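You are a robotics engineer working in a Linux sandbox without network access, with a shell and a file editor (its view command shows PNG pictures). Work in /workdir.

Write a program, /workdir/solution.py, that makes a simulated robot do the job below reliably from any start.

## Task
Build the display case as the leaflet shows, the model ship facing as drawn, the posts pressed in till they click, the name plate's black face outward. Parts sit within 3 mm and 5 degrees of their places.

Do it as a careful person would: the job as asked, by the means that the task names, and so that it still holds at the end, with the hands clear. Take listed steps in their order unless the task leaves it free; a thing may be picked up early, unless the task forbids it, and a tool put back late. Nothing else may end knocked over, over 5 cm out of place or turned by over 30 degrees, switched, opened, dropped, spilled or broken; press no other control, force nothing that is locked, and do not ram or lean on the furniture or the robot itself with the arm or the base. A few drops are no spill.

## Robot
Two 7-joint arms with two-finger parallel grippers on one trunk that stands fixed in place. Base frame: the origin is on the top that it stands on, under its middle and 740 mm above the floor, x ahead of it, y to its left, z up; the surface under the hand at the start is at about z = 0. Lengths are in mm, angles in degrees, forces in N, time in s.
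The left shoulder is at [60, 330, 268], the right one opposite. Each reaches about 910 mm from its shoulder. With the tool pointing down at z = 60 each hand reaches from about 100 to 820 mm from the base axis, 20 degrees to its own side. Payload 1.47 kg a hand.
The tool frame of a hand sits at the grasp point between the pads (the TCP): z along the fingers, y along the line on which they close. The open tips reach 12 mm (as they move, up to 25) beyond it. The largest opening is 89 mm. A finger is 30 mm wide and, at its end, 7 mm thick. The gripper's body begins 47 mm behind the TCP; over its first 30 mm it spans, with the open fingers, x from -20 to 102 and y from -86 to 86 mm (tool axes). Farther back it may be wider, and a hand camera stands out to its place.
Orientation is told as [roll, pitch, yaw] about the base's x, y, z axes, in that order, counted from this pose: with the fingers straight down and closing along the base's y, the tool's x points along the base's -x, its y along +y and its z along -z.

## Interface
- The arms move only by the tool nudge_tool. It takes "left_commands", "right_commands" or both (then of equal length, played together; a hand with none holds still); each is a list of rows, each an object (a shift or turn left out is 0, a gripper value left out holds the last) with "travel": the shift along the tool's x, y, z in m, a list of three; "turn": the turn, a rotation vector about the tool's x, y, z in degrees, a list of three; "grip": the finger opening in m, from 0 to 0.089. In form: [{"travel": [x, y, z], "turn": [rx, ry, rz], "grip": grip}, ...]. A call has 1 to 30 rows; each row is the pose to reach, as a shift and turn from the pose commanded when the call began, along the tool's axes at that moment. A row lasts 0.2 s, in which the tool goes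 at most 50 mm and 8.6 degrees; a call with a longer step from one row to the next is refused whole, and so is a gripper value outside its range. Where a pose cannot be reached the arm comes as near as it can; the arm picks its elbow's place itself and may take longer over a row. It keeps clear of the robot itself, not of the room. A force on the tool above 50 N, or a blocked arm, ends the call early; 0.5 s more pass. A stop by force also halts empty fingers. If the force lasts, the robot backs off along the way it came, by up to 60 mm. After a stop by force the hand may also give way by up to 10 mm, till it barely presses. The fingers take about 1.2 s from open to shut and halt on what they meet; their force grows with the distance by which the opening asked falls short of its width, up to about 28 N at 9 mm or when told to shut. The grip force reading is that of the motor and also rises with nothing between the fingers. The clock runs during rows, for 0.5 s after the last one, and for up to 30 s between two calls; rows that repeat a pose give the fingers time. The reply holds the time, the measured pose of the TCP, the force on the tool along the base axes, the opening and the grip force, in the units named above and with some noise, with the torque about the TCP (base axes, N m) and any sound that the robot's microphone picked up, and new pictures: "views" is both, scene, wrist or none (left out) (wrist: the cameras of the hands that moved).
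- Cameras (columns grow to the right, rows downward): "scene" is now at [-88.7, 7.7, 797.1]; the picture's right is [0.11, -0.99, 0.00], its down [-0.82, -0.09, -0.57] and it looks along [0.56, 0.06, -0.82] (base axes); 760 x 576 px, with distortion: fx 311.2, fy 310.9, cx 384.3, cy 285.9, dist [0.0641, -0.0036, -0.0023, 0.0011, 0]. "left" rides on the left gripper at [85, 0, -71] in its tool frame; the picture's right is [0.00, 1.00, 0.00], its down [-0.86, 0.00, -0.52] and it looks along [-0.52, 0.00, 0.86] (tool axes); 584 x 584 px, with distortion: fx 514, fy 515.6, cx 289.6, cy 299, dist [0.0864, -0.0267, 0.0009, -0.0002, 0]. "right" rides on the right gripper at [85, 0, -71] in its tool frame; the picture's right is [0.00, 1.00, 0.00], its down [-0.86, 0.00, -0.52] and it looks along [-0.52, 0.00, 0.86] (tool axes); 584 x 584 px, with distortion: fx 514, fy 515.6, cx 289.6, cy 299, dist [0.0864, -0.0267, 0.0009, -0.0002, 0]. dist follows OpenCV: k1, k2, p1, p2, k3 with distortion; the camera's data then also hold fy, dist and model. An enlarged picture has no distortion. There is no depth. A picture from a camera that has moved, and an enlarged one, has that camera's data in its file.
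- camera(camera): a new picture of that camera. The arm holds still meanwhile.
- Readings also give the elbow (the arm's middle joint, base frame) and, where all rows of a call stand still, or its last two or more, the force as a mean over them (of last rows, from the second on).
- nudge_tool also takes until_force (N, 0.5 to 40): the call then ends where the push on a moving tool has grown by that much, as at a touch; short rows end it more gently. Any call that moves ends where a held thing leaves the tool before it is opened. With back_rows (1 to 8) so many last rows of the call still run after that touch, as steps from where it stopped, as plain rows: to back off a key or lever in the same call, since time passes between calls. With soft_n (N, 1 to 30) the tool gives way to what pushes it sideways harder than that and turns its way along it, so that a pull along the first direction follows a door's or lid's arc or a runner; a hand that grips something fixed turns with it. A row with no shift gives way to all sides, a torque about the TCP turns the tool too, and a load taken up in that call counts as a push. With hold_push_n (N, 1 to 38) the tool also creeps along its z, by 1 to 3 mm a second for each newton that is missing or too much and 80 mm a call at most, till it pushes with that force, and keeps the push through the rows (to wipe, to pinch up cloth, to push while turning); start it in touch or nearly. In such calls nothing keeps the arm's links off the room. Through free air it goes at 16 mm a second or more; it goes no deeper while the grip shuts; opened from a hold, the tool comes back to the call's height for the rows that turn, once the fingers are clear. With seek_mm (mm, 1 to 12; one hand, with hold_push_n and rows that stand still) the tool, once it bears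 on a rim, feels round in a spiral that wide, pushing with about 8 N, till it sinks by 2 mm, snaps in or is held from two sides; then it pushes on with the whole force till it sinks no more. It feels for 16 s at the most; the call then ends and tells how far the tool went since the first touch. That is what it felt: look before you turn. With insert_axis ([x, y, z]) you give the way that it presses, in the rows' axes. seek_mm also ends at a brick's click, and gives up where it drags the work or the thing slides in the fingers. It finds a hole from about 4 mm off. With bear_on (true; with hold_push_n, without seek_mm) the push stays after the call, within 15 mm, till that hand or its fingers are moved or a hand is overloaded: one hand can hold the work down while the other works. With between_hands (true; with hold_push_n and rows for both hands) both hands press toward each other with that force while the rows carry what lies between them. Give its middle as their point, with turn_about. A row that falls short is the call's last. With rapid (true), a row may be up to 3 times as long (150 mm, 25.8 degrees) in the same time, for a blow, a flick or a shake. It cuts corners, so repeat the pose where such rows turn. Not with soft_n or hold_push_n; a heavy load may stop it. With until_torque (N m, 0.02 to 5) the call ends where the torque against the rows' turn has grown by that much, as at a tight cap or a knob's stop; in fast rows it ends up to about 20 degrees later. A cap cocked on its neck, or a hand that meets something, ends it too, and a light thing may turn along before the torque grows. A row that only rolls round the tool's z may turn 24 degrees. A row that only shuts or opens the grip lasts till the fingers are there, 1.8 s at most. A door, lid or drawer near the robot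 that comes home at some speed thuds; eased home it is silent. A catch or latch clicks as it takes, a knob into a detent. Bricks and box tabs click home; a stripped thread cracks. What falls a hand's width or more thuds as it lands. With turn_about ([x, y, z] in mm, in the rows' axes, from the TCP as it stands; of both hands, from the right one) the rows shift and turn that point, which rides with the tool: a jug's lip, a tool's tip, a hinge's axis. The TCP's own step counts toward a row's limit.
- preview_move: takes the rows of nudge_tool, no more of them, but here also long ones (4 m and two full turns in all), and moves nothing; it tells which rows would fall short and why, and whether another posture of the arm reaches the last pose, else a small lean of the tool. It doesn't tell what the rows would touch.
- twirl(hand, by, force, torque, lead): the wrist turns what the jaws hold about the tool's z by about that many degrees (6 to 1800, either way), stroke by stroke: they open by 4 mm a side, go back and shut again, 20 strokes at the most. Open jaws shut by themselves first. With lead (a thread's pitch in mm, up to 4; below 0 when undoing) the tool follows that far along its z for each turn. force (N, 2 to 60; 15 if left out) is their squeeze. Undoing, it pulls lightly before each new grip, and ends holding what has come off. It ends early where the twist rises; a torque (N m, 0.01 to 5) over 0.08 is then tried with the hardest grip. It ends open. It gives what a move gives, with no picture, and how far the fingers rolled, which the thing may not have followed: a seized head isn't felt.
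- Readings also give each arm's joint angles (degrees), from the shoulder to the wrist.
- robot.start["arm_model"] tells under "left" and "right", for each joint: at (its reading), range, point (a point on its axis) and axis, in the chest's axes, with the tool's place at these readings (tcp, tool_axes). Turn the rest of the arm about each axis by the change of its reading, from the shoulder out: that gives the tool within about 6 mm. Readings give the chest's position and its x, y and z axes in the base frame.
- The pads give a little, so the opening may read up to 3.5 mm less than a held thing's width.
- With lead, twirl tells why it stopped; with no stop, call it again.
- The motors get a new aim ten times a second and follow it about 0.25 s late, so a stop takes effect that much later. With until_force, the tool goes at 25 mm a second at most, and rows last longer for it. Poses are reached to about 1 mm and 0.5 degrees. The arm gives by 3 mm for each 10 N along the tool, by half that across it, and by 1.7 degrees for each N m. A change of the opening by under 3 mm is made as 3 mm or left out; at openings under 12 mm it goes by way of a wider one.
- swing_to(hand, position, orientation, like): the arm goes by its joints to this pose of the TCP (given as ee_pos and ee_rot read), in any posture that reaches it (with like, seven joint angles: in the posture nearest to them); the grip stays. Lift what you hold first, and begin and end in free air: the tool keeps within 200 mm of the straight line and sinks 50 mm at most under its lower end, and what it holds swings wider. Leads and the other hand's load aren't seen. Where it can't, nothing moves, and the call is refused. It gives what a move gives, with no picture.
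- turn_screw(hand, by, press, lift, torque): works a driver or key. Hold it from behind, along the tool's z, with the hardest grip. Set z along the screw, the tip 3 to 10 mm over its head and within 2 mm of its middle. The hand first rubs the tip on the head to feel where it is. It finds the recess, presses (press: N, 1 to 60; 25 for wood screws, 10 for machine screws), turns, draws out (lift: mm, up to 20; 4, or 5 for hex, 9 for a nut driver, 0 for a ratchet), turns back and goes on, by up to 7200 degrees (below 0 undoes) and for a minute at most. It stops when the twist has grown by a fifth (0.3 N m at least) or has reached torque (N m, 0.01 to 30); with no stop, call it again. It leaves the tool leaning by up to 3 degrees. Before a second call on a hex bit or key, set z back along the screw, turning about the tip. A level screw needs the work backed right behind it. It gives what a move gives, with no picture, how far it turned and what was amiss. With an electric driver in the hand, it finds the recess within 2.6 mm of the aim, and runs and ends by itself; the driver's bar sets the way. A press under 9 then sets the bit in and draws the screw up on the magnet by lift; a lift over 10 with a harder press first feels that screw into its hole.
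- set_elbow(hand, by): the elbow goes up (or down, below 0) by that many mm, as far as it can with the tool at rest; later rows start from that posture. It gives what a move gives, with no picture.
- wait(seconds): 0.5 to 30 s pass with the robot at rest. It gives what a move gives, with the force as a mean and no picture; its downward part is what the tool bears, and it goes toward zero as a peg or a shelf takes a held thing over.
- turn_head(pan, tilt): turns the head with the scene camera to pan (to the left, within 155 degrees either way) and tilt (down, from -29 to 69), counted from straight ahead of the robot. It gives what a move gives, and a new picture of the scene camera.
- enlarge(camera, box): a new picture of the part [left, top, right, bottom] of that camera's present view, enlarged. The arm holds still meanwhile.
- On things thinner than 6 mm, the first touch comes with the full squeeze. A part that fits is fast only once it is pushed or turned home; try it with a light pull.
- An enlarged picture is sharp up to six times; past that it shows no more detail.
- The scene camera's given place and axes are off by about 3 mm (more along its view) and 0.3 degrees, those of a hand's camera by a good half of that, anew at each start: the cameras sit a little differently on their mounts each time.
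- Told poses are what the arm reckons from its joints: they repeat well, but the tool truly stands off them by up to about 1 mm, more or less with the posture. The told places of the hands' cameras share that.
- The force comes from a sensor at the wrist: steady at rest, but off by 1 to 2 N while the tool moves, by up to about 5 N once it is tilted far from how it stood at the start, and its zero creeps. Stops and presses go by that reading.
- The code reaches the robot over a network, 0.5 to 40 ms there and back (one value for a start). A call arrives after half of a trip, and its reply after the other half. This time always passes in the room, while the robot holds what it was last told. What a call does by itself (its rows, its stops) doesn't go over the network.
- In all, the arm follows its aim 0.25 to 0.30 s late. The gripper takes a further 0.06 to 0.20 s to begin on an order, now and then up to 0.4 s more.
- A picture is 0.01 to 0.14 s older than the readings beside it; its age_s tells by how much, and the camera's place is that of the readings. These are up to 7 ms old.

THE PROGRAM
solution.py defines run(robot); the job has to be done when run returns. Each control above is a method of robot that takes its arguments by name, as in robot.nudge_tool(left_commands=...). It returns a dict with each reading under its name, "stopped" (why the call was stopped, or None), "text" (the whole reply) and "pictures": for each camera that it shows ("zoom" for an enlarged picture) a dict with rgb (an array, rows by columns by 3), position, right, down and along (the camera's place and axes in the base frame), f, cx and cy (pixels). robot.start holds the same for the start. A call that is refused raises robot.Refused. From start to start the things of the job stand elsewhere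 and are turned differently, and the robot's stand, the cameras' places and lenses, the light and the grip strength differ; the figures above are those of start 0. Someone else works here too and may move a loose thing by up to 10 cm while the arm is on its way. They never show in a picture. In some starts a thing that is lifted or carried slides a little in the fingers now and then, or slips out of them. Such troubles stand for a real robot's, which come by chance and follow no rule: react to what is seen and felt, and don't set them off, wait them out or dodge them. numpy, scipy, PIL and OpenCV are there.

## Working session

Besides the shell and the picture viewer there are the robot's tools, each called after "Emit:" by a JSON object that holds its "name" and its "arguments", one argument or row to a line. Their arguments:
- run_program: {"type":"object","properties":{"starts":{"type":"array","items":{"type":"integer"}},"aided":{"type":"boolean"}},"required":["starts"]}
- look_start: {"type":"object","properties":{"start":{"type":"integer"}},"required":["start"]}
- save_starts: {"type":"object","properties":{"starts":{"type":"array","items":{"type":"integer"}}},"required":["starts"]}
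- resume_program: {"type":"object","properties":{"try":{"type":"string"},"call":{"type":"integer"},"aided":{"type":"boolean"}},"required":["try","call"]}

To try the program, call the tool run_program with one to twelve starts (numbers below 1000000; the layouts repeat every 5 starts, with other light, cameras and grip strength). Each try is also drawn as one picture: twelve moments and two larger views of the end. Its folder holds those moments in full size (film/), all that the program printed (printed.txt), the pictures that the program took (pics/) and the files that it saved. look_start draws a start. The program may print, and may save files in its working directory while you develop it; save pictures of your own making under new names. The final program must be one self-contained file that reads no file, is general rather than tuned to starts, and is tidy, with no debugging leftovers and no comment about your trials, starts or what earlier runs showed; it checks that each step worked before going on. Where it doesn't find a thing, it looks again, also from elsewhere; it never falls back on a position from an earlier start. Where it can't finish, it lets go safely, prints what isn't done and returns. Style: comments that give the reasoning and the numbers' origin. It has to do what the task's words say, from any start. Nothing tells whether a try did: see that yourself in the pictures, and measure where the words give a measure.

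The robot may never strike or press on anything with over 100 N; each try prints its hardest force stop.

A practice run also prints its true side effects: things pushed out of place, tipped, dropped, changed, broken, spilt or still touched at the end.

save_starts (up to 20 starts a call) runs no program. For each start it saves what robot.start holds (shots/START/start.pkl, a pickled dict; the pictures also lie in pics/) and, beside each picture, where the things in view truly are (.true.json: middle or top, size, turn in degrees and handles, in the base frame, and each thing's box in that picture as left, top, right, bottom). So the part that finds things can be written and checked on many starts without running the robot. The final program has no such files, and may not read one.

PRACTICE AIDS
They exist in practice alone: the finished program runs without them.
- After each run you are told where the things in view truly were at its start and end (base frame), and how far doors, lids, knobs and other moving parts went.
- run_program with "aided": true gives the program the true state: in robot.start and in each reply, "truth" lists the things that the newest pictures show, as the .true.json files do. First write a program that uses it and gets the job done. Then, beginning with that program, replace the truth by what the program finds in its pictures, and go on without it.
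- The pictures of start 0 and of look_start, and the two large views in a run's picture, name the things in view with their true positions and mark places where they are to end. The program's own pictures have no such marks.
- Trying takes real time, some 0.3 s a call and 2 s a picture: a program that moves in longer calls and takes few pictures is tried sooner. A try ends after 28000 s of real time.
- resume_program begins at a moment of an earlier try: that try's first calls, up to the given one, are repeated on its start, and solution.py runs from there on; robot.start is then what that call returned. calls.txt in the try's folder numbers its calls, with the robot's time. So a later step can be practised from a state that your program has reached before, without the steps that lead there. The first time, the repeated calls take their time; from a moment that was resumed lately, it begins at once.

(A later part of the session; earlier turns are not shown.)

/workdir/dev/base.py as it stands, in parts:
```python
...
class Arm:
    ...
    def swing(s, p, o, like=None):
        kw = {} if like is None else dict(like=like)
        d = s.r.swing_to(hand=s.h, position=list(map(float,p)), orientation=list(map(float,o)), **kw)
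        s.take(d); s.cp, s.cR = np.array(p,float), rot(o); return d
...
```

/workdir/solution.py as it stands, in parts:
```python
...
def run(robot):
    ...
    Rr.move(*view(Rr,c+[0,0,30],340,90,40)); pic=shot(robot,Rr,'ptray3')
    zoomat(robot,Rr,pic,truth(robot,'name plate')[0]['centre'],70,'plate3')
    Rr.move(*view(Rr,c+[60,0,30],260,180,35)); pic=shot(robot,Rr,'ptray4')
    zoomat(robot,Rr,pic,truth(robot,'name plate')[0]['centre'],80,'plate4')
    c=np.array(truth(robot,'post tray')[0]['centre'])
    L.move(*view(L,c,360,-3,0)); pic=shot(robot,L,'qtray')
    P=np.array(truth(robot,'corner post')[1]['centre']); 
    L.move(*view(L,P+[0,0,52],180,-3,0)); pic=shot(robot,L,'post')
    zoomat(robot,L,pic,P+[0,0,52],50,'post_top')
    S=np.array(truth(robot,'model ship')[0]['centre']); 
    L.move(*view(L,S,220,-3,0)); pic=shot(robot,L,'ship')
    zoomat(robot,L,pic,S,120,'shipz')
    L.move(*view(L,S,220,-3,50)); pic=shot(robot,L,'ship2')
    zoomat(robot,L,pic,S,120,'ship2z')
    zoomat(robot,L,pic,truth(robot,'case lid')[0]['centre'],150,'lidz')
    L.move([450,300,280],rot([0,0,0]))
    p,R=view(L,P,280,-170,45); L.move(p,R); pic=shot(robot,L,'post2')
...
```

View /tmp/a.png

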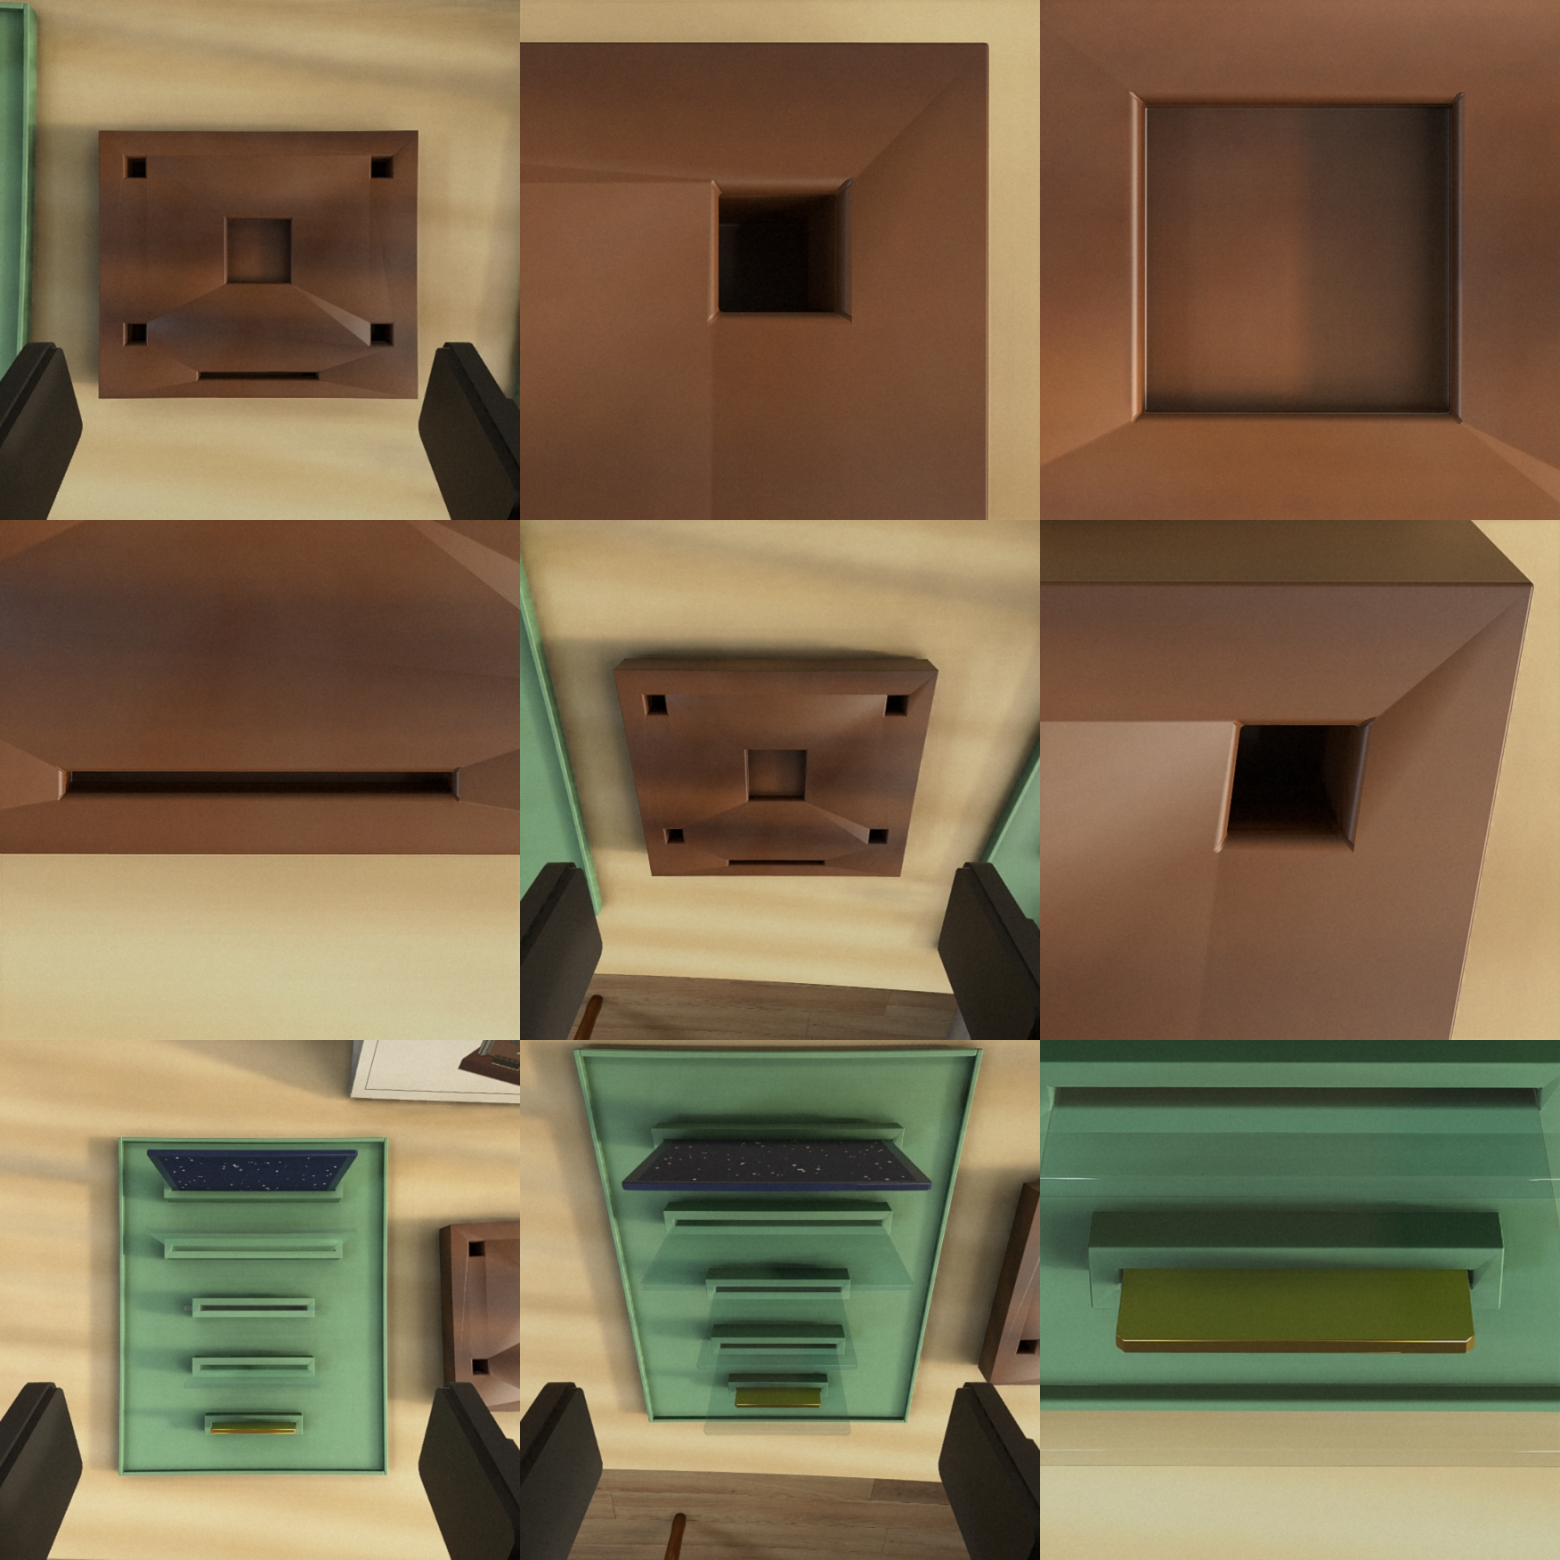

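View /tmp/b.png

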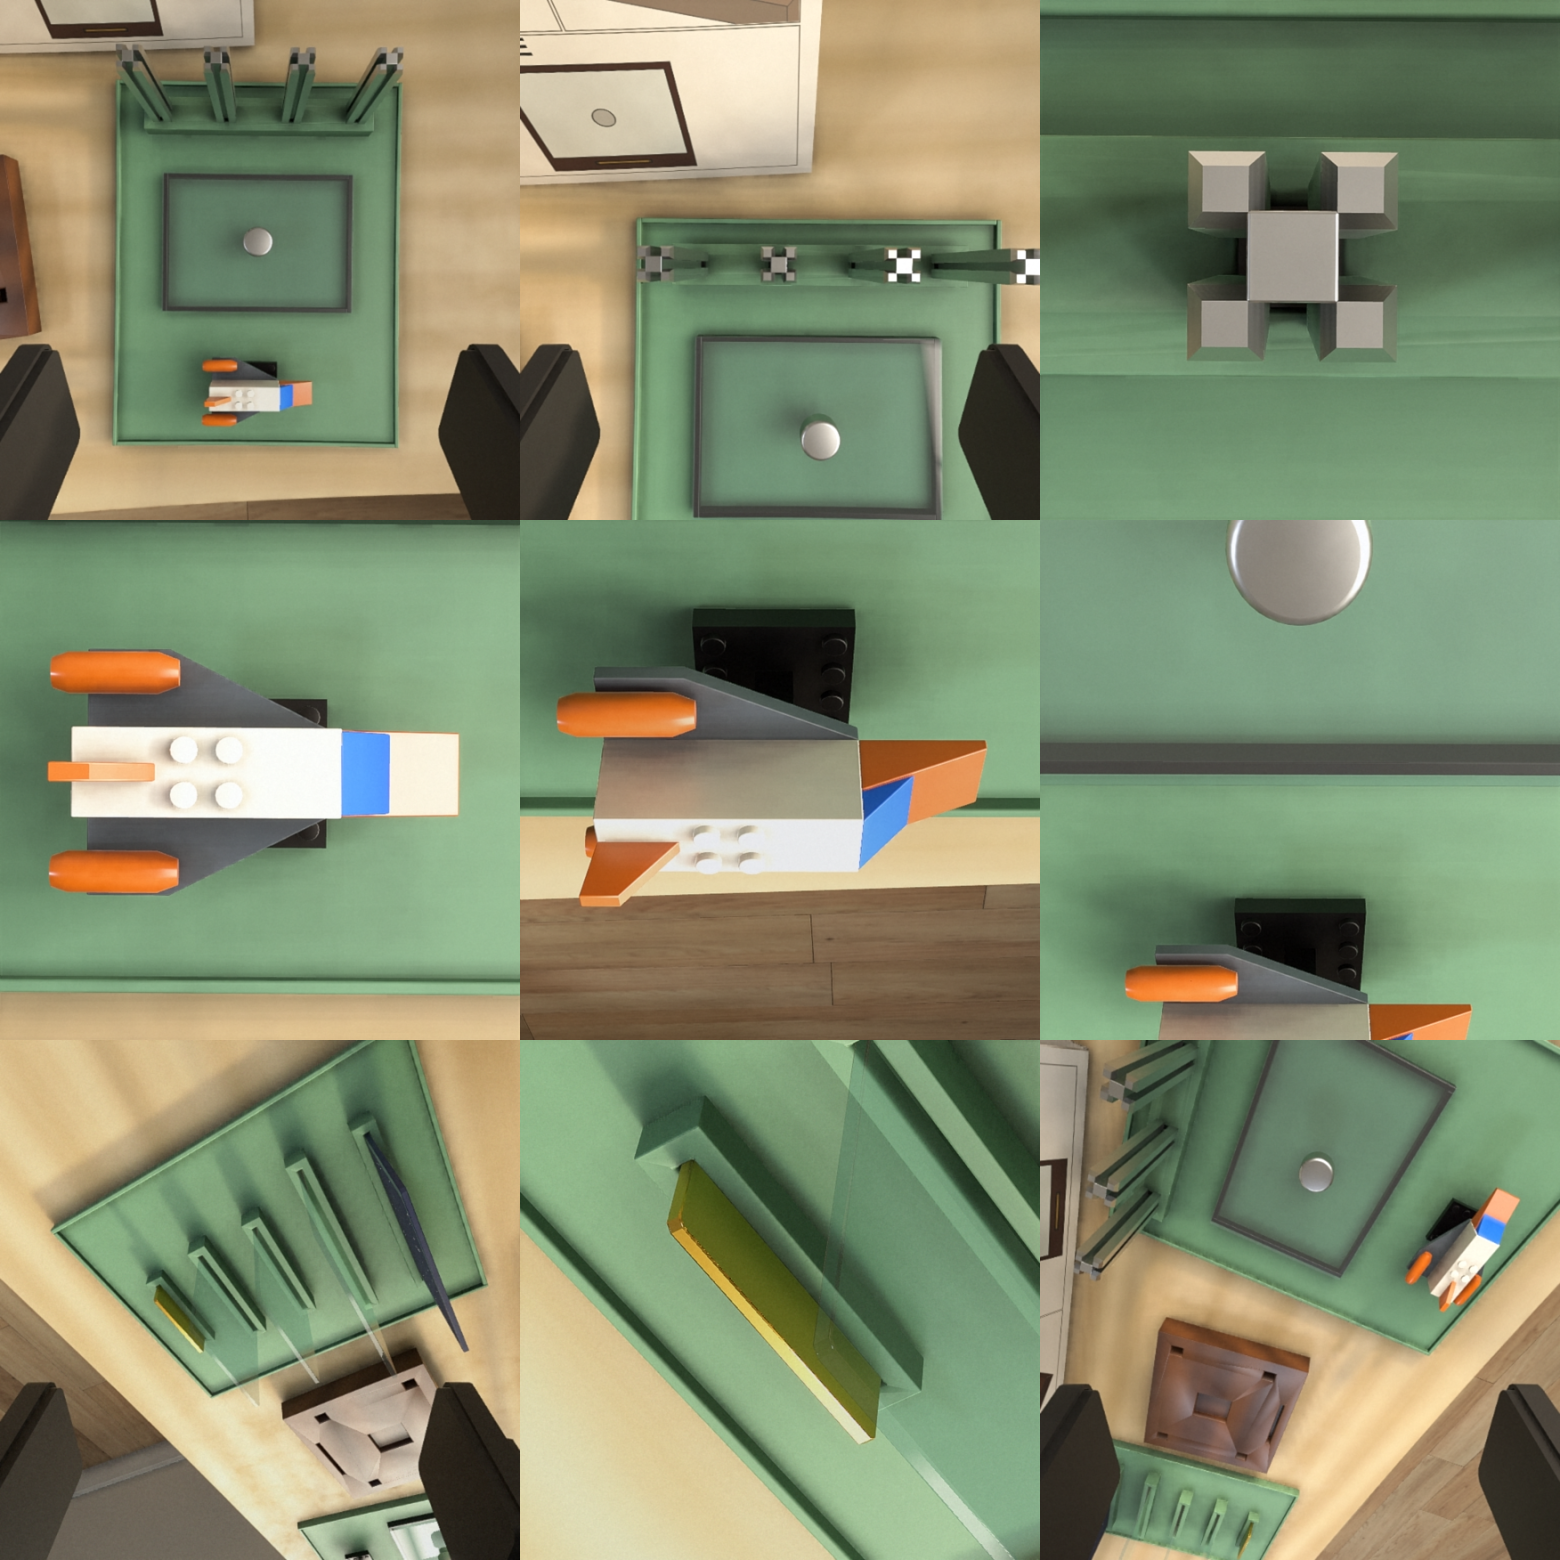

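```bash
cd /workdir; cat > dev/vis0.py <<'EOF'
import numpy as np, cv2, pickle, json
from scipy.ndimage import map_coordinates
def load(f):
    if f.endswith('.png'):
        p=json.load(open(f[:-4]+'.json')); p={k:(np.array(v) if isinstance(v,list) else v) for k,v in p.items()}
        p['rgb']=cv2.imread(f)[:,:,::-1].copy(); return p
    return pickle.load(open(f+'.pkl','rb'))
def Rz(a):
    a=np.radians(a); return np.array([[np.cos(a),-np.sin(a),0],[np.sin(a),np.cos(a),0],[0,0,1]])
def proj(pic,P):
    d=np.asarray(P,float)-pic['position']; z=d@pic['along']; x=d@pic['right']/z; y=d@pic['down']/z
    if pic.get('dist') is not None:
        k1,k2,p1,p2,k3=pic['dist']; r=x*x+y*y; s=1+k1*r+k2*r*r+k3*r**3
        x,y=x*s+2*p1*x*y+p2*(r+2*x*x), y*s+p1*(r+2*y*y)+2*p2*x*y
    return np.stack([x*pic['f']+pic['cx'],y*pic.get('fy',pic['f'])+pic['cy']],-1)
def rect(pic,o,ex,ey,xr,yr,res,grid=None):
    xs=np.arange(xr[0],xr[1],1/res); ys=np.arange(yr[1],yr[0],-1/res)
    X,Y=np.meshgrid(xs,ys); P=np.array(o)+X[...,None]*ex+Y[...,None]*ey
    uv=proj(pic,P).astype(np.float32)
    im=cv2.remap(pic['rgb'],uv[...,0],uv[...,1],cv2.INTER_CUBIC)[:,:,::-1].copy()
    if grid:
        for x in np.arange(np.ceil(xr[0]/grid)*grid,xr[1],grid):
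            u=int(round((x-xr[0])*res)); ov=im.copy(); cv2.line(ov,(u,0),(u,im.shape[0]),(0,255,255),1); im=cv2.addWeighted(ov,.3,im,.7,0); cv2.putText(im,'%g'%x,(u+1,10),0,.35,(255,255,0),1)
        for y in np.arange(np.ceil(yr[0]/grid)*grid,yr[1],grid):
            v=int(round((yr[1]-y)*res)); ov=im.copy(); cv2.line(ov,(0,v),(im.shape[1],v),(0,255,255),1); im=cv2.addWeighted(ov,.3,im,.7,0); cv2.putText(im,'%g'%y,(0,v-1),0,.35,(255,255,0),1)
    return im
def edges(pic,o,e,rng,w,ew,n=8,res=0.05,sig=0.15):
    """profile along e through o, averaged across ew +-w; prints the strongest edges"""
    from scipy.ndimage import gaussian_filter1d
    s=np.arange(rng[0],rng[1],res); t=np.linspace(-w,w,15)
    uv=proj(pic,np.array(o)+s[:,None,None]*e+t[None,:,None]*ew).astype(np.float32)
    v=cv2.remap(pic['rgb'].astype(np.float32),uv[...,0],uv[...,1],cv2.INTER_CUBIC).mean(1)
    g=gaussian_filter1d(v,sig/res,axis=0,order=1)/res; m=np.linalg.norm(g,axis=1)
    k=[i for i in range(1,len(m)-1) if m[i]>m[i-1] and m[i]>=m[i+1]]
    k=sorted(sorted(k,key=lambda i:-m[i])[:n])
    return ' '.join('%.2f(%+d)'%(s[i],m[i]*np.sign(g[i].sum())) for i in k)
EOF
cat > /tmp/m.py <<'EOF'
import sys; sys.path.insert(0,'/workdir/dev')
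from vis0 import *
d='/workdir/runs/005_start0/'
p=load(d+'plinth'); T=Rz(95); ex,ey=T[:,0],T[:,1]; o=np.array([438,8,22.])
print({k:v for k,v in load(d+'hole').items() if k!='rgb'}, load(d+'hole')['rgb'].shape)
for y in (49,7,-35,-56): print('y',y,edges(p,o+y*ey,ex,(-85,85),1.5,ey,8))
for x in (-62,0,62): print('x',x,edges(p,o+x*ex,ey,(-72,72),2,ex,8))
h=load(d+'hole'); print(edges(h,o+49*ey,ex,(50,85),2,ey,8,0.02,0.06)); print(edges(h,o+62*ex,ey,(35,72),2,ex,8,0.02,0.06))
h=load(d+'recess'); print(edges(h,o+7*ey,ex,(-22,22),2,ey,8,0.02,0.06)); print(edges(h,o,ey,(-15,29),2,ex,8,0.02,0.06))
h=load(d+'slot'); print(edges(h,o-56*ey,ex,(-35,35),1,ey,8,0.02,0.06)); print(edges(h,o,ey,(-70,-50),2,ex,8,0.02,0.06))
T=Rz(87); ex,ey=T[:,0],T[:,1]; o=np.array([340,247,112.]); h=load(d+'post_top')
a=rect(h,o,ex,ey,(-12,12),(-12,12),25,2)
o=np.array([546,260,52.]); b=rect(load(d+'shipz'),o,ex,ey,(-50,50),(-30,30),10,5)
cv2.imwrite('/tmp/a.png',np.hstack([a,b]))
o=np.array([454,264,9.]); a=rect(load(d+'qtray'),o,ex,ey,(-120,120),(-150,150),3,10)
T=Rz(93); ex,ey=T[:,0],T[:,1];o=np.array([444,-214,9.]); b=rect(load(d+'ptray'),o,ex,ey,(-120,120),(-150,150),3,10)
cv2.imwrite('/tmp/b.png',np.hstack([a,b]))
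EOF
python3 /tmp/m.py
```

```text
{'position': array([436.6,   8.5, 251.5]), 'right': array([-0.0831,  0.9965, -0.0016]), 'down': array([0.9965, 0.0831, 0.0016]), 'along': array([ 0.0017, -0.0015, -1.    ]), 'f': 3037.7, 'cx': -505.5, 'cy': 933.8, 'age_s': 0.112} (584, 584, 3)
y 49 -66.50(+62) -65.60(-73) -64.35(-95) -55.40(+87) -54.95(+89) 56.85(-186) 67.75(+59) 79.80(+165)
y 7 -78.80(-32) -78.25(+18) -16.55(+128) -15.95(-94) -14.85(-54) 17.05(+72) 79.55(+176) 80.35(-26)
y -35 -66.80(+136) -66.10(-153) -64.85(-96) -55.35(+150) -54.65(-68) 56.45(-253) 67.70(+87) 79.45(+155)
y -56 -78.85(-84) -78.00(+19) -30.70(+60) -29.85(-117) 30.60(+55) 79.40(+150) 80.20(-18) 84.60(-224)
x -62 -64.80(-210) -38.60(-53) -37.60(-33) -27.95(+84) 44.70(-103) 54.10(+64) 55.10(+56) 67.60(+98)
x 0 -65.75(+47) -65.10(-252) -56.15(-63) -52.30(+109) -8.30(-57) 24.30(+36) 24.65(+37) 67.50(+107)
x 62 -65.40(-195) -39.50(-53) -36.95(-60) -28.50(+139) 43.70(-65) 44.25(-112) 54.75(+69) 67.10(+181)
54.74(+179) 55.04(-219) 55.40(-745) 66.12(+118) 66.70(+112) 78.06(+336) 78.30(+622) 82.66(-1902)
44.42(-132) 44.80(-413) 54.58(+119) 54.84(+115) 55.42(+105) 67.66(+1113) 67.84(-100) 71.26(-1851)
-17.78(+381) -17.32(-460) -16.50(+786) -16.30(-855) 14.60(+170) 14.76(-273) 15.78(+342) 16.04(-170)
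-8.18(-124) -7.74(-70) -7.58(+178) -7.42(-328) 23.88(-178) 24.46(+78) 24.72(+75) 24.94(+88)
-31.78(+266) -31.22(-275) -30.62(-206) 6.58(-20) 26.56(-22) 28.92(+58) 29.68(+267) 29.94(-121)
-65.64(+167) -65.40(-710) -65.16(+131) -56.78(-81) -56.60(-71) -55.92(-137) -54.22(+74) -52.64(+330)
```

View /tmp/a.png

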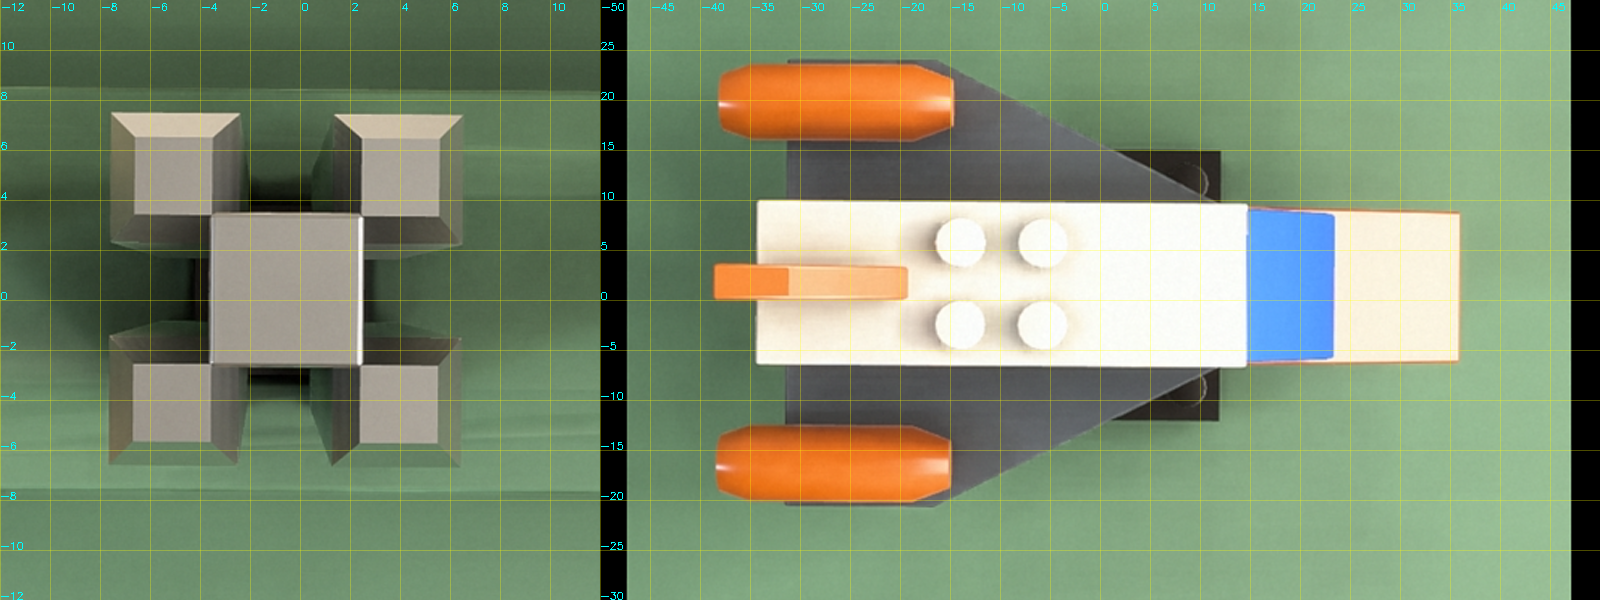

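View /tmp/b.png

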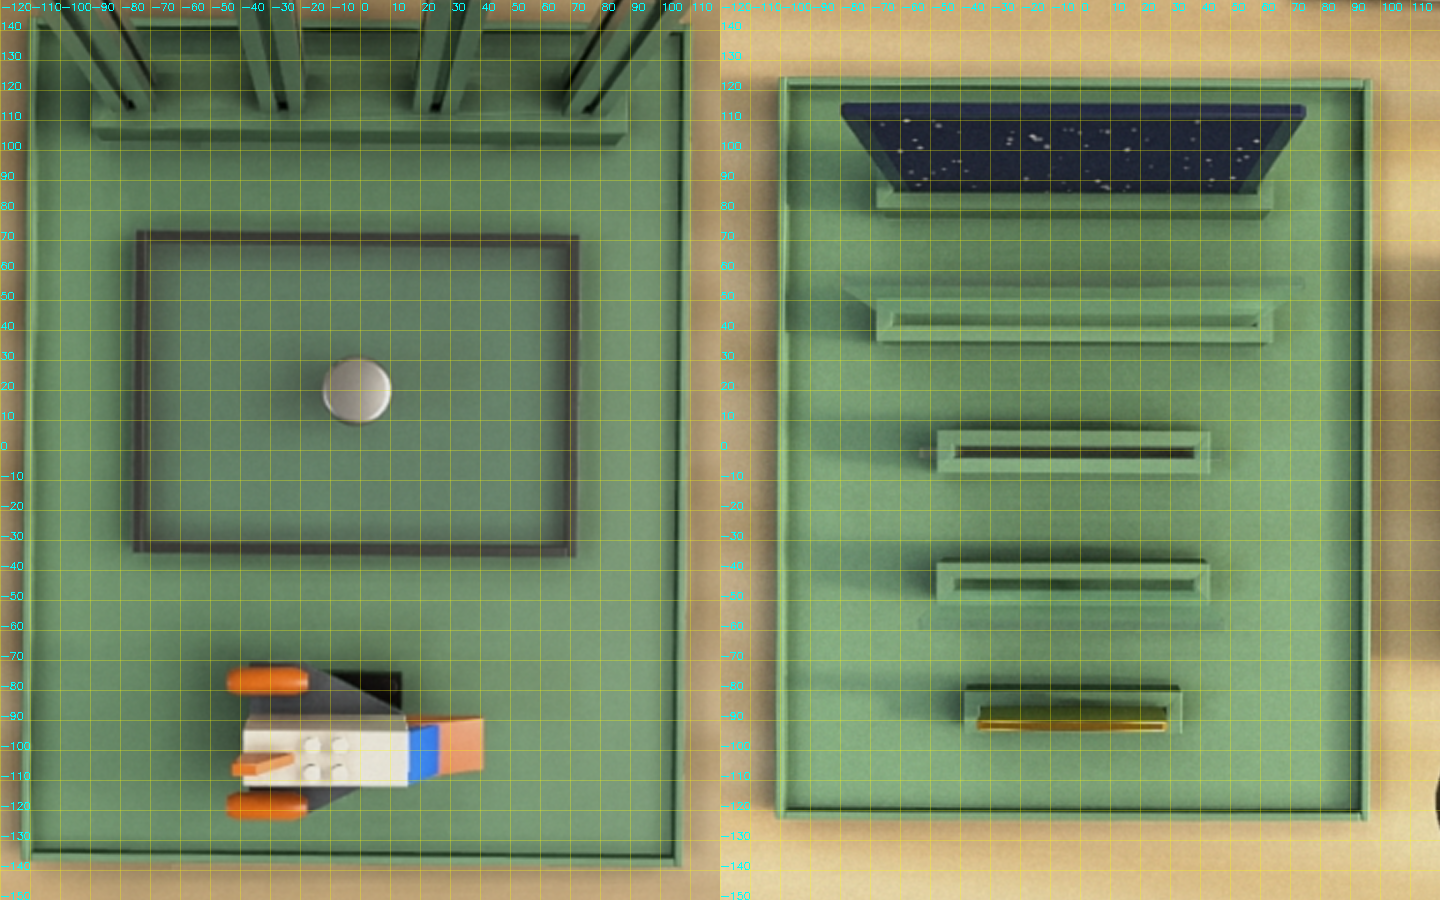

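```bash
cd /workdir; cat > /tmp/m.py <<'EOF'
import sys; sys.path.insert(0,'/workdir/dev')
from vis0 import *
def cmp(d,a,b):
    p=load(d+a); z=load(d+b)
    u,v=np.meshgrid(np.arange(z['rgb'].shape[1]),np.arange(z['rgb'].shape[0]))
    P=z['position']+100*(z['along']+((u-z['cx'])/z['f'])[...,None]*z['right']+((v-z['cy'])/z['f'])[...,None]*z['down'])
    uv=proj(p,P).astype(np.float32); w=cv2.remap(p['rgb'],uv[...,0],uv[...,1],cv2.INTER_CUBIC)
    k=z['f']/p['f']
    A=cv2.GaussianBlur(cv2.cvtColor(z['rgb'],cv2.COLOR_RGB2GRAY).astype(np.float32),(0,0),k*1.2); B=cv2.GaussianBlur(cv2.cvtColor(w,cv2.COLOR_RGB2GRAY).astype(np.float32),(0,0),k)
    M=np.eye(2,3,dtype=np.float32); cc,M=cv2.findTransformECC(A,B,M,cv2.MOTION_AFFINE,(3,100,1e-6))
    c=np.array([292,292,1.]); print(a,b,'k %.2f'%k,'shift raw px',np.round((M@c-c[:2])/k,2),'scale',np.round([M[0,0],M[1,1]],4),round(cc,3),'at',uv[292,292].round(),np.round(z['position']-p['position'],2),np.round(z['along']-p['along'],4))
d='/workdir/runs/005_start0/'
for a,b in [('plinth','hole'),('plinth','recess'),('plinth','slot'),('plinth2','hole2'),('ptray2','plate'),('post','post_top'),('ship','shipz'),('ship2','ship2z')]: cmp(d,a,b)
for s in (1,2,4):
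  for i in (1,4,10): cmp(f'/workdir/runs/004_start{s}/','leaf',f'leaf{i}')
print({k:v for k,v in load(d+'plinth').items() if k!='rgb'})
import pickle
for s in range(6):
    p=pickle.load(open(f'/workdir/shots/{s}/start.pkl','rb'))
    for h in('left','right'):
        q=p['pictures'][h]; print(s,h,q['f'],q['fy'],q['cx'],q['cy'],q['dist'],np.round(q['position']-p[h+'_ee_pos'],1),q['along'])
EOF
python3 /tmp/m.py
```

```text
plinth hole k 5.91 shift raw px [3.77 2.38] scale [1.0047 1.0091] 0.998 at [424. 187.] [-0.4 -0.1 -0.4] [-0.0017 -0.001   0.    ]
plinth recess k 4.87 shift raw px [3.82 2.36] scale [1.0074 0.9994] 0.992 at [287. 280.] [-0.5 -0.2 -0.7] [-0.0018 -0.0009  0.    ]
plinth slot k 3.26 shift raw px [2.96 0.89] scale [0.998  0.9994] 0.999 at [287. 419.] [-0.5 -0.2 -0.4] [-0.0011 -0.0002  0.    ]
plinth2 hole2 k 5.90 shift raw px [0.49 0.25] scale [0.9964 1.0003] 0.998 at [424. 207.] [ 0.   0.  -0.1] [-0.0001 -0.0001 -0.0001]
ptray2 plate k 4.18 shift raw px [-0.64  1.62] scale [1.0003 1.0015] 0.997 at [291. 397.] [-0.3  0.  -0.2] [0.     0.0008 0.0001]
post post_top k 5.84 shift raw px [-0.22 -0.21] scale [1.0147 0.992 ] 0.98 at [292. 298.] [0. 0. 0.] [0. 0. 0.]
ship shipz k 2.44 shift raw px [-0.39 -0.32] scale [1.0011 1.0024] 0.995 at [290. 300.] [0. 0. 0.] [0. 0. 0.]
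ship2 ship2z k 2.44 shift raw px [ 0.   -0.46] scale [1.0015 0.9999] 0.992 at [289. 301.] [0. 0. 0.] [0. 0. 0.]
leaf leaf1 k 4.53 shift raw px [ 0.01 -0.42] scale [0.999  0.9982] 0.998 at [474. 289.] [0.  0.1 0. ] [-0.0002 -0.0002  0.    ]
leaf leaf4 k 4.53 shift raw px [ 0.38 -0.29] scale [1.0008 1.0013] 0.998 at [100. 288.] [ 0.   0.3 -0.1] [-0.0005 -0.0006  0.0002]
leaf leaf10 k 4.56 shift raw px [ 0.77 -1.09] scale [1.0009 1.0005] 0.997 at [161.  77.] [0.  0.4 0. ] [-0.0007 -0.0008  0.0002]
leaf leaf1 k 4.53 shift raw px [-0.18  0.03] scale [0.9993 0.9981] 0.999 at [476. 285.] [ 0.   0.  -0.1] [-0.0001 -0.0001  0.0002]
leaf leaf4 k 4.53 shift raw px [-0.38  0.87] scale [1.0001 1.    ] 0.997 at [103. 285.] [ 0.   0.  -0.3] [-0.0003 -0.0004  0.0006]
leaf leaf10 k 4.56 shift raw px [-0.01  0.21] scale [1.0014 1.001 ] 0.992 at [161.  74.] [-0.1  0.1 -0.3] [-0.0004 -0.0006  0.0007]
leaf leaf1 k 4.53 shift raw px [-0.36 -0.28] scale [0.9988 0.9984] 0.998 at [476. 287.] [0. 0. 0.] [ 0.     -0.0001 -0.0001]
leaf leaf4 k 4.53 shift raw px [-0.73 -0.24] scale [0.9998 0.9983] 0.997 at [102. 287.] [ 0.  -0.1  0. ] [ 0.0001 -0.0001 -0.0003]
leaf leaf10 k 4.56 shift raw px [-0.6  -0.55] scale [0.9993 0.9995] 0.995 at [162.  74.] [ 0.  -0.1  0.1] [ 0.0002 -0.0001 -0.0004]
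{'position': array([437. ,   8.6, 251.9]), 'right': array([-8.310e-02,  9.965e-01, -7.000e-04]), 'down': array([0.9965, 0.0831, 0.0033]), 'along': array([ 3.4e-03, -5.0e-04, -1.0e+00]), 'f': 514.0, 'cx': 289.6, 'cy': 299.0, 'fy': 515.6, 'dist': array([ 0.0864, -0.0267,  0.0009, -0.0002,  0.    ]), 'model': 'radial', 'age_s': 0.118}
0 left 514.0 515.6 289.6 299.0 [ 0.0864 -0.0267  0.0009 -0.0002  0.    ] [-84.9  -0.3  70.2] [ 0.5165 -0.0014 -0.8563]
0 right 514.0 515.6 289.6 299.0 [ 0.0864 -0.0267  0.0009 -0.0002  0.    ] [-86.    0.1  70.5] [ 5.171e-01 -2.000e-04 -8.559e-01]
1 left 514.0 515.6 289.6 299.0 [ 0.0864 -0.0267  0.0009 -0.0002  0.    ] [-85.8  -0.1  69.9] [ 5.181e-01  3.000e-04 -8.553e-01]
1 right 514.0 515.6 289.6 299.0 [ 0.0864 -0.0267  0.0009 -0.0002  0.    ] [-84.9   1.3  70.5] [ 5.174e-01  6.000e-04 -8.558e-01]
2 left 514.0 515.6 289.6 299.0 [ 0.0864 -0.0267  0.0009 -0.0002  0.    ] [-84.9   0.5  70.4] [ 0.5156 -0.0017 -0.8568]
2 right 514.0 515.6 289.6 299.0 [ 0.0864 -0.0267  0.0009 -0.0002  0.    ] [-85.1  -1.4  70.3] [ 0.517   0.0016 -0.856 ]
3 left 514.0 515.6 289.6 299.0 [ 0.0864 -0.0267  0.0009 -0.0002  0.    ] [-84.8   0.3  70.2] [ 0.5177 -0.0017 -0.8555]
3 right 514.0 515.6 289.6 299.0 [ 0.0864 -0.0267  0.0009 -0.0002  0.    ] [-85.   -0.6  70.4] [ 0.518  -0.0027 -0.8553]
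4 left 514.0 515.6 289.6 299.0 [ 0.0864 -0.0267  0.0009 -0.0002  0.    ] [-84.8   0.   70.2] [ 5.159e-01  1.000e-04 -8.567e-01]
4 right 514.0 515.6 289.6 299.0 [ 0.0864 -0.0267  0.0009 -0.0002  0.    ] [-85.2  -0.5  70.4] [ 0.5188 -0.0016 -0.8549]
5 left 514.0 515.6 289.6 299.0 [ 0.0864 -0.0267  0.0009 -0.0002  0.    ] [-84.9   0.3  70.5] [ 0.5153  0.0014 -0.857 ]
5 right 514.0 515.6 289.6 299.0 [ 0.0864 -0.0267  0.0009 -0.0002  0.    ] [-84.   -0.9  70.7] [ 0.5163  0.0012 -0.8564]
```

```bash
cd /workdir; cat > dev/p1_geom.py <<'EOF'
import re

import cv2
import numpy as np
from scipy.spatial.transform import Rotation

UP = np.array([0.0, 0.0, 1.0])
TOOL_DOWN = np.diag([-1.0, 1.0, -1.0])      # the tool's axes at roll = pitch = yaw = 0


class Failed(Exception):
    """A step could not be done; the message says which and why."""


# ---------------------------------------------------------------- poses (4 x 4 matrices, mm)

def pose(place=(0, 0, 0), axes=None):
    T = np.eye(4)
    T[:3, 3] = place
    if axes is not None:
        T[:3, :3] = axes
    return T


def turned(vector):
    """Axes turned by a rotation vector in degrees."""
    return Rotation.from_rotvec(np.asarray(vector, float), degrees=True).as_matrix()


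def turn_of(axes):
    return Rotation.from_matrix(axes[:3, :3]).as_rotvec(degrees=True)


def upright(x, y, z, yaw):
    return pose((x, y, z), turned((0, 0, yaw)))


def hand_down(x, y, z, yaw, lean=0.0):
    """Fingers down. At yaw 0 the camera is on the -x side; lean tips the wrist to that side."""
    return pose((x, y, z), turned((0, 0, yaw)) @ turned((0, -lean, 0)) @ TOOL_DOWN)


def offset(six):
    return pose(six[:3], turned(six[3:6]))


def shifted(T, by):
    return pose(T[:3, 3] + by, T[:3, :3])


def at_height(T, z):
    return shifted(T, UP * (z - T[2, 3]))


def apply(T, points):
    return np.asarray(points, float) @ T[:3, :3].T + T[:3, 3]


def inv(T):
    return pose(-T[:3, :3].T @ T[:3, 3], T[:3, :3].T)


def yaw_of(T):
    return np.degrees(np.arctan2(T[1, 0], T[0, 0]))


def wrap(angle, period=360.0):
    return (angle + period / 2) % period - period / 2


def gap(A, B):
    """Distance (mm) and angle (degrees) between two poses."""
    return (np.linalg.norm(A[:3, 3] - B[:3, 3]),
            np.linalg.norm(turn_of(A[:3, :3].T @ B[:3, :3])))


EOF
cat > dev/p2_arm.py <<'EOF'
# ---------------------------------------------------------------- one arm

class Arm:
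    def __init__(self, robot, side):
        self.robot, self.side = robot, side
        self.sign = 1 if side == "left" else -1
        model = robot.start["arm_model"][side]
        chest = pose(robot.start["chest position"], np.array(robot.start["chest axes"]).T)
        self.zero = np.array(model["at"])
        self.range = np.array(model["range"])
        self.points = apply(chest, model["point"])
        self.axes = np.array(model["axis"]) @ chest[:3, :3].T
        tool = Rotation.from_matrix(np.array(model["tool_axes"]).T).as_matrix()
        self.tool0 = chest @ pose(model["tcp"], tool)
        self.shoulder = self.points[0]
        self.lens_fix = np.eye(4)       # true camera in the told camera's frame
        self.read(robot.start)

    def read(self, reply):
        s = self.side
        axes = Rotation.from_euler("xyz", reply[s + "_ee_rot"], degrees=True).as_matrix()
        self.T = pose(reply[s + "_ee_pos"], axes @ TOOL_DOWN)
        self.force = np.array(reply[s + "_contact_force"])
        self.width = reply[s + "_grip_width"]
        self.joints = np.array(reply[s + "_joint angles"])
        self.reply = reply
        return reply

    @property
    def z(self):
        return self.T[2, 3]

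    # -- kinematics

    def forward(self, joints):
        """The tool's pose and its Jacobian (mm and degrees per degree) at these joint angles."""
        M, points, axes = np.eye(4), [], []
        for point, axis, by in zip(self.points, self.axes, joints - self.zero):
            points.append(apply(M, point))
            axes.append(M[:3, :3] @ axis)
            R = turned(axis * by)
            M = M @ pose(point - R @ point, R)
        T, axes = M @ self.tool0, np.array(axes)
        return T, np.hstack([np.radians(np.cross(axes, T[:3, 3] - points)), axes]).T

    def posture(self, T):
        """Joint angles for T with the elbow straight up (joint 3 at 0), or None out of reach.

        An upright elbow keeps the links over everything on the table and away from the walls."""
        out = T[:3, 3] - self.shoulder
        bearing = np.degrees(np.arctan2(out[1], out[0]))
        roll = wrap(yaw_of(T) - bearing + (0 if T[2, 2] < 0 else 180))
        q = np.array([-self.sign * bearing, 10, 0, 90, 0, 80, self.sign * roll])
        free = [0, 1, 3, 4, 5, 6]
        for _ in range(40):
            now, J = self.forward(q)
            miss = np.r_[T[:3, 3] - now[:3, 3], turn_of(T[:3, :3] @ now[:3, :3].T)]
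            if np.abs(miss).max() < 0.2:
                q[6] = wrap(q[6])
                return q
            J = J[:, free]
            step = np.linalg.solve(J.T @ J + 0.01 * np.eye(6), J.T @ miss)
            q[free] += step * min(1.0, 25 / np.abs(step).max())
        return None

    def ease(self, T):
        """Degrees that the tightest joint has to spare at T; below 0 where T is out of reach."""
        q = self.posture(T)
        if q is None:
            return -1.0
        spare = np.minimum(q - self.range[:, 0], self.range[:, 1] - q)
        spare[3] = min(spare[3], q[3] - 28)     # the arm is stretched out at 23 degrees
        return spare.min()

    # -- motion

    def rows(self, steps, grip=None, **options):
        """Play poses given in the tool's present frame."""
        rows = [{"travel": (S[:3, 3] / 1000).tolist(), "turn": turn_of(S).tolist()} for S in steps]
        if grip is not None:
            for row in rows:
                row["grip"] = grip / 1000
        return self.read(self.robot.nudge_tool(**{self.side + "_commands": rows}, **options))

    def line(self, T, step=40.0, grip=None, rest=0, **options):
        """One straight move that starts and ends gently, so that a held part is not flung."""
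        D = inv(self.T) @ T
        turn = turn_of(D)
        n = int(np.ceil(max(np.linalg.norm(D[:3, 3]) / step, np.linalg.norm(turn) / 8, 1e-6)))
        speeds = np.r_[0.35, 0.7, np.ones(n - 1), 0.6, 0.25] if n > 1 and not options else np.ones(n)
        share = np.r_[np.cumsum(speeds) / speeds.sum(), np.ones(rest)]
        return self.rows([pose(D[:3, 3] * s, turned(turn * s)) for s in share], grip, **options)

    def grip(self, width):
        self.rows([np.eye(4)], width)
        return self.width

    def wait(self, seconds=0.5):
        return self.read(self.robot.wait(seconds=seconds))

    def swing(self, T):
        angles = Rotation.from_matrix(T[:3, :3] @ TOOL_DOWN).as_euler("xyz", degrees=True)
        self.read(self.robot.swing_to(hand=self.side, position=T[:3, 3].tolist(),
                                      orientation=angles.tolist(), like=self.posture(T).tolist()))

    def go(self, T, step=40.0, grip=None):
        """A straight move of any length; the wrist turns the way that joint 7 has room for."""
        start, q = self.T, self.posture(T)
        if q is None:
            raise Failed(f"the {self.side} hand cannot reach {np.round(T[:3, 3])}")
        bearings = [np.degrees(np.arctan2(*(P[:2, 3] - self.shoulder[:2])[::-1])) for P in (start, T)]
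        about = self.sign * (q[6] - self.joints[6]) + wrap(bearings[1] - bearings[0])
        spin = about + wrap(yaw_of(T) - yaw_of(start) - about)
        lean = turn_of(start[:3, :3].T @ turned((0, 0, -spin)) @ T[:3, :3])
        way = T[:3, 3] - start[:3, 3]
        legs = int(np.ceil(max(np.linalg.norm(way) / step / 22, abs(spin) / 150, 1e-6)))
        for s in np.arange(1, legs + 1) / legs:
            axes = turned((0, 0, spin * s)) @ start[:3, :3] @ turned(lean * s)
            if self.line(pose(start[:3, 3] + way * s, axes), step, grip)["stopped"]:
                return False
        return True

    def settle(self, T, mm=0.2):
        """Trim away what a move leaves over (up to 1 mm and 0.5 degrees)."""
        self.wait()
        for _ in range(4):
            far, angle = gap(self.T, T)
            if far < mm and angle < 0.13:
                break
            self.line(T, rest=3)


EOF
cat > dev/log.py <<'EOF'


import pickle, time
class Spy:
    """development wrapper: logs every call"""
    def __init__(s, r): s.r=r; s.start=r.start; s.Refused=r.Refused; s.n=0; s.f=open('log.txt','w'); s.last=r.start
    def __getattr__(s, k):
        fn=getattr(s.r,k)
        def call(**kw):
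            s.n+=1
            d=fn(**kw); s.last=d
            h=kw.get('hand') or ('left' if 'left_commands' in kw else 'right' if 'right_commands' in kw else kw.get('camera'))
            if h in('left','right'): s.h=h
            h=getattr(s,'h','left')
            o={a:b for a,b in kw.items() if not a.endswith('commands') and a not in('like','position','orientation')}
            rows=kw.get(h+'_commands')
            ex=''
            if rows: ex=' n=%d %s g=%s'%(len(rows),np.round(np.array(rows[-1]['travel'])*1000,1).tolist(),rows[-1].get('grip'))
            known=('t:','left_','right_','chest','head pan')
            extra=[l for l in d['text'].split('\n') if not l.startswith(known) and 'times; it has' not in l]
            if h+'_ee_pos' in d:
                s.f.write('%d t=%.1f %s %s %s%s | p=%s r=%s F=%s w=%s gf=%s q=%s %s %s\n'%(s.n,d['t'],k[:5],h[0],o or '',ex,d[h+'_ee_pos'],d[h+'_ee_rot'],d[h+'_contact_force'],d[h+'_grip_width'],d[h+'_grip_force'],[int(x) for x in d[h+'_joint angles']],d['stopped'] or '',extra or ''))
            else: s.f.write('%d %s %s %s\n'%(s.n,k,o,extra or ''))
            s.f.flush()
            return d
        return call
    def note(s,*a): s.f.write('# '+' '.join(str(x) for x in a)+'\n'); s.f.flush()
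def save(name, pic, **kw):
    p={k:v for k,v in pic.items() if k!='rgb'}; p.update(kw)
    pickle.dump(p, open(name+'.pk','wb')); cv2.imwrite(name+'.png', pic['rgb'][:,:,::-1])
def true(d, name):
    return [upright(t['centre'][0],t['centre'][1],t['foot_top_z'][0],t['yaw']) for t in d['truth'] if t['name']==name]
EOF
cat >> dev/vis0.py <<'EOF'
def ld(f):
    p=pickle.load(open(f+'.pk','rb')); p['rgb']=cv2.imread(f+'.png')[:,:,::-1].copy(); return p
EOF
cat dev/p1_geom.py dev/p2_arm.py dev/log.py > solution.py; cat >> solution.py <<'EOF'
def shot(robot,A,name,boxes=()):
    A.wait(1.0)
    d=A.read(robot.camera(camera=A.side)); pic=d['pictures'][A.side]; save(name,pic,T=A.T,w=A.width,truth=d.get('truth'))
    for i,b in enumerate(boxes):
        save(name+'z%d'%i, robot.enlarge(camera=A.side,box=b)['pictures']['zoom'],T=A.T)
def run(robot):
    robot=Spy(robot)
    L,R=Arm(robot,'left'),Arm(robot,'right')
    for A in (L,R):
        T=hand_down(450,A.sign*420,330,180)
        robot.note(A.posture(T), A.ease(T), gap(A.forward(A.joints)[0],A.T))
        A.line(at_height(A.T,340)); A.swing(T)
    save('scene',robot.camera(camera='scene')['pictures']['scene'])
    P=true(robot.start,'plinth')[0]
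    for A in (L,R):
        for a in (-90,0,90):
            T=P@hand_down(0,0,170,90+a)
            robot.note(A.ease(T))
            A.go(T); A.settle(T); shot(robot,A,f'cal_{A.side}{a}')
        if A is L:
            T=P@hand_down(0,-20,70,90); A.go(T)
            for w in (89,70,62,40,25,14,3,0):
                A.grip(w); A.wait(); shot(robot,A,f'fing{w}')
                A.line(at_height(A.T,30),step=4,until_force=3); A.wait(); robot.note('touch',w,A.width,A.z,A.force)
                A.line(at_height(A.T,60))
            A.line(at_height(A.T,200),grip=89)
        A.go(hand_down(450,A.sign*420,330,180))
    N=true(robot.start,'name plate')[0]
    R.go(N@hand_down(0,0,140,90)); shot(robot,R,'plate',[[190,250,390,450]])
    R.go(N@hand_down(0,-40,100,90,25)); shot(robot,R,'plate2',[[170,200,410,440]])
    R.go(N@hand_down(0,0,200,90))
    Q=true(robot.start,'pane tray')[0]
    R.go(Q@hand_down(0,0,260,90)); shot(robot,R,'ptray')
    R.go(Q@hand_down(0,0,260,180)); shot(robot,R,'ptray2')
    R.go(Q@hand_down(0,0,170,180)); shot(robot,R,'ptray3')
EOF
```

```text
(no output)
```

Emit:
{"name": "run_program", "arguments": {
  "starts": [0],
  "aided": true
}}

```text
start 0: the program crashed; ended at 22 s after 13 calls; force stops 0; side effects: none; picture: runs/006_start0/film.png
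truly, at the start (base frame, mm): plinth middle [438.0, 8.0, 11.0], turned 95.0 degrees; star backdrop middle [359.0, -219.0, 53.0], turned 93.0 degrees; wide pane middle [402.0, -217.0, 53.0], turned 93.0 degrees; narrow pane middle [445.0, -214.0, 53.0], turned 93.0 degrees; narrow pane middle [488.0, -212.0, 53.0], turned 93.0 degrees; name plate middle [531.0, -210.0, 20.0], turned 93.0 degrees; model ship middle [546.0, 260.0, 35.0], turned 87.0 degrees; case lid middle [438.0, 265.0, 20.0], turned 87.0 degrees; corner post middle [338.0, 199.0, 60.0], turned 87.0 degrees; corner post middle [340.0, 247.0, 60.0], turned 87.0 degrees; corner post middle [343.0, 295.0, 60.0], turned 87.0 degrees; corner post middle [346.0, 343.0, 60.0], turned 87.0 degrees; pane tray middle [444.0, -214.0, 11.0], turned 93.0 degrees; post tray middle [454.0, 264.0, 10.0], turned 87.0 degrees; display case leaflet middle [188.0, 60.0, 133.0], turned 90.0 degrees
truly, at the end (base frame, mm): plinth middle [438.0, 8.0, 11.0], turned 95.0 degrees; star backdrop middle [359.0, -219.0, 53.0], turned 93.0 degrees; wide pane middle [402.0, -217.0, 53.0], turned 93.0 degrees; narrow pane middle [445.0, -214.0, 53.0], turned 93.0 degrees; narrow pane middle [488.0, -212.0, 53.0], turned 93.0 degrees; name plate middle [531.0, -210.0, 20.0], turned 93.0 degrees; model ship middle [546.0, 260.0, 35.0], turned 87.0 degrees; case lid middle [438.0, 265.0, 20.0], turned 87.0 degrees; corner post middle [338.0, 199.0, 60.0], turned 87.0 degrees; corner post middle [340.0, 247.0, 60.0], turned 87.0 degrees; corner post middle [343.0, 295.0, 60.0], turned 87.0 degrees; corner post middle [346.0, 343.0, 60.0], turned 87.0 degrees; display case leaflet middle [188.0, 60.0, 133.0], turned 90.0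 degrees; pane tray middle [444.0, -214.0, 11.0], turned 93.0 degrees; post tray middle [454.0, 264.0, 10.0], turned 87.0 degrees
Traceback (most recent call last):
  File "solution.py", line 259, in run
    A.go(T); A.settle(T); shot(robot,A,f'cal_{A.side}{a}')
                          ~~~~^^^^^^^^^^^^^^^^^^^^^^^^^^^^
  File "solution.py", line 243, in shot
    d=A.read(robot.camera(camera=A.side)); pic=d['pictures'][A.side]; save(name,pic,T=A.T,w=A.width,truth=d.get('truth'))
  File "solution.py", line 97, in read
    axes = Rotation.from_euler("xyz", reply[s + "_ee_rot"], degrees=True).as_matrix()
                                      ~~~~~^^^^^^^^^^^^^^^
KeyError: 'left_ee_rot'
```

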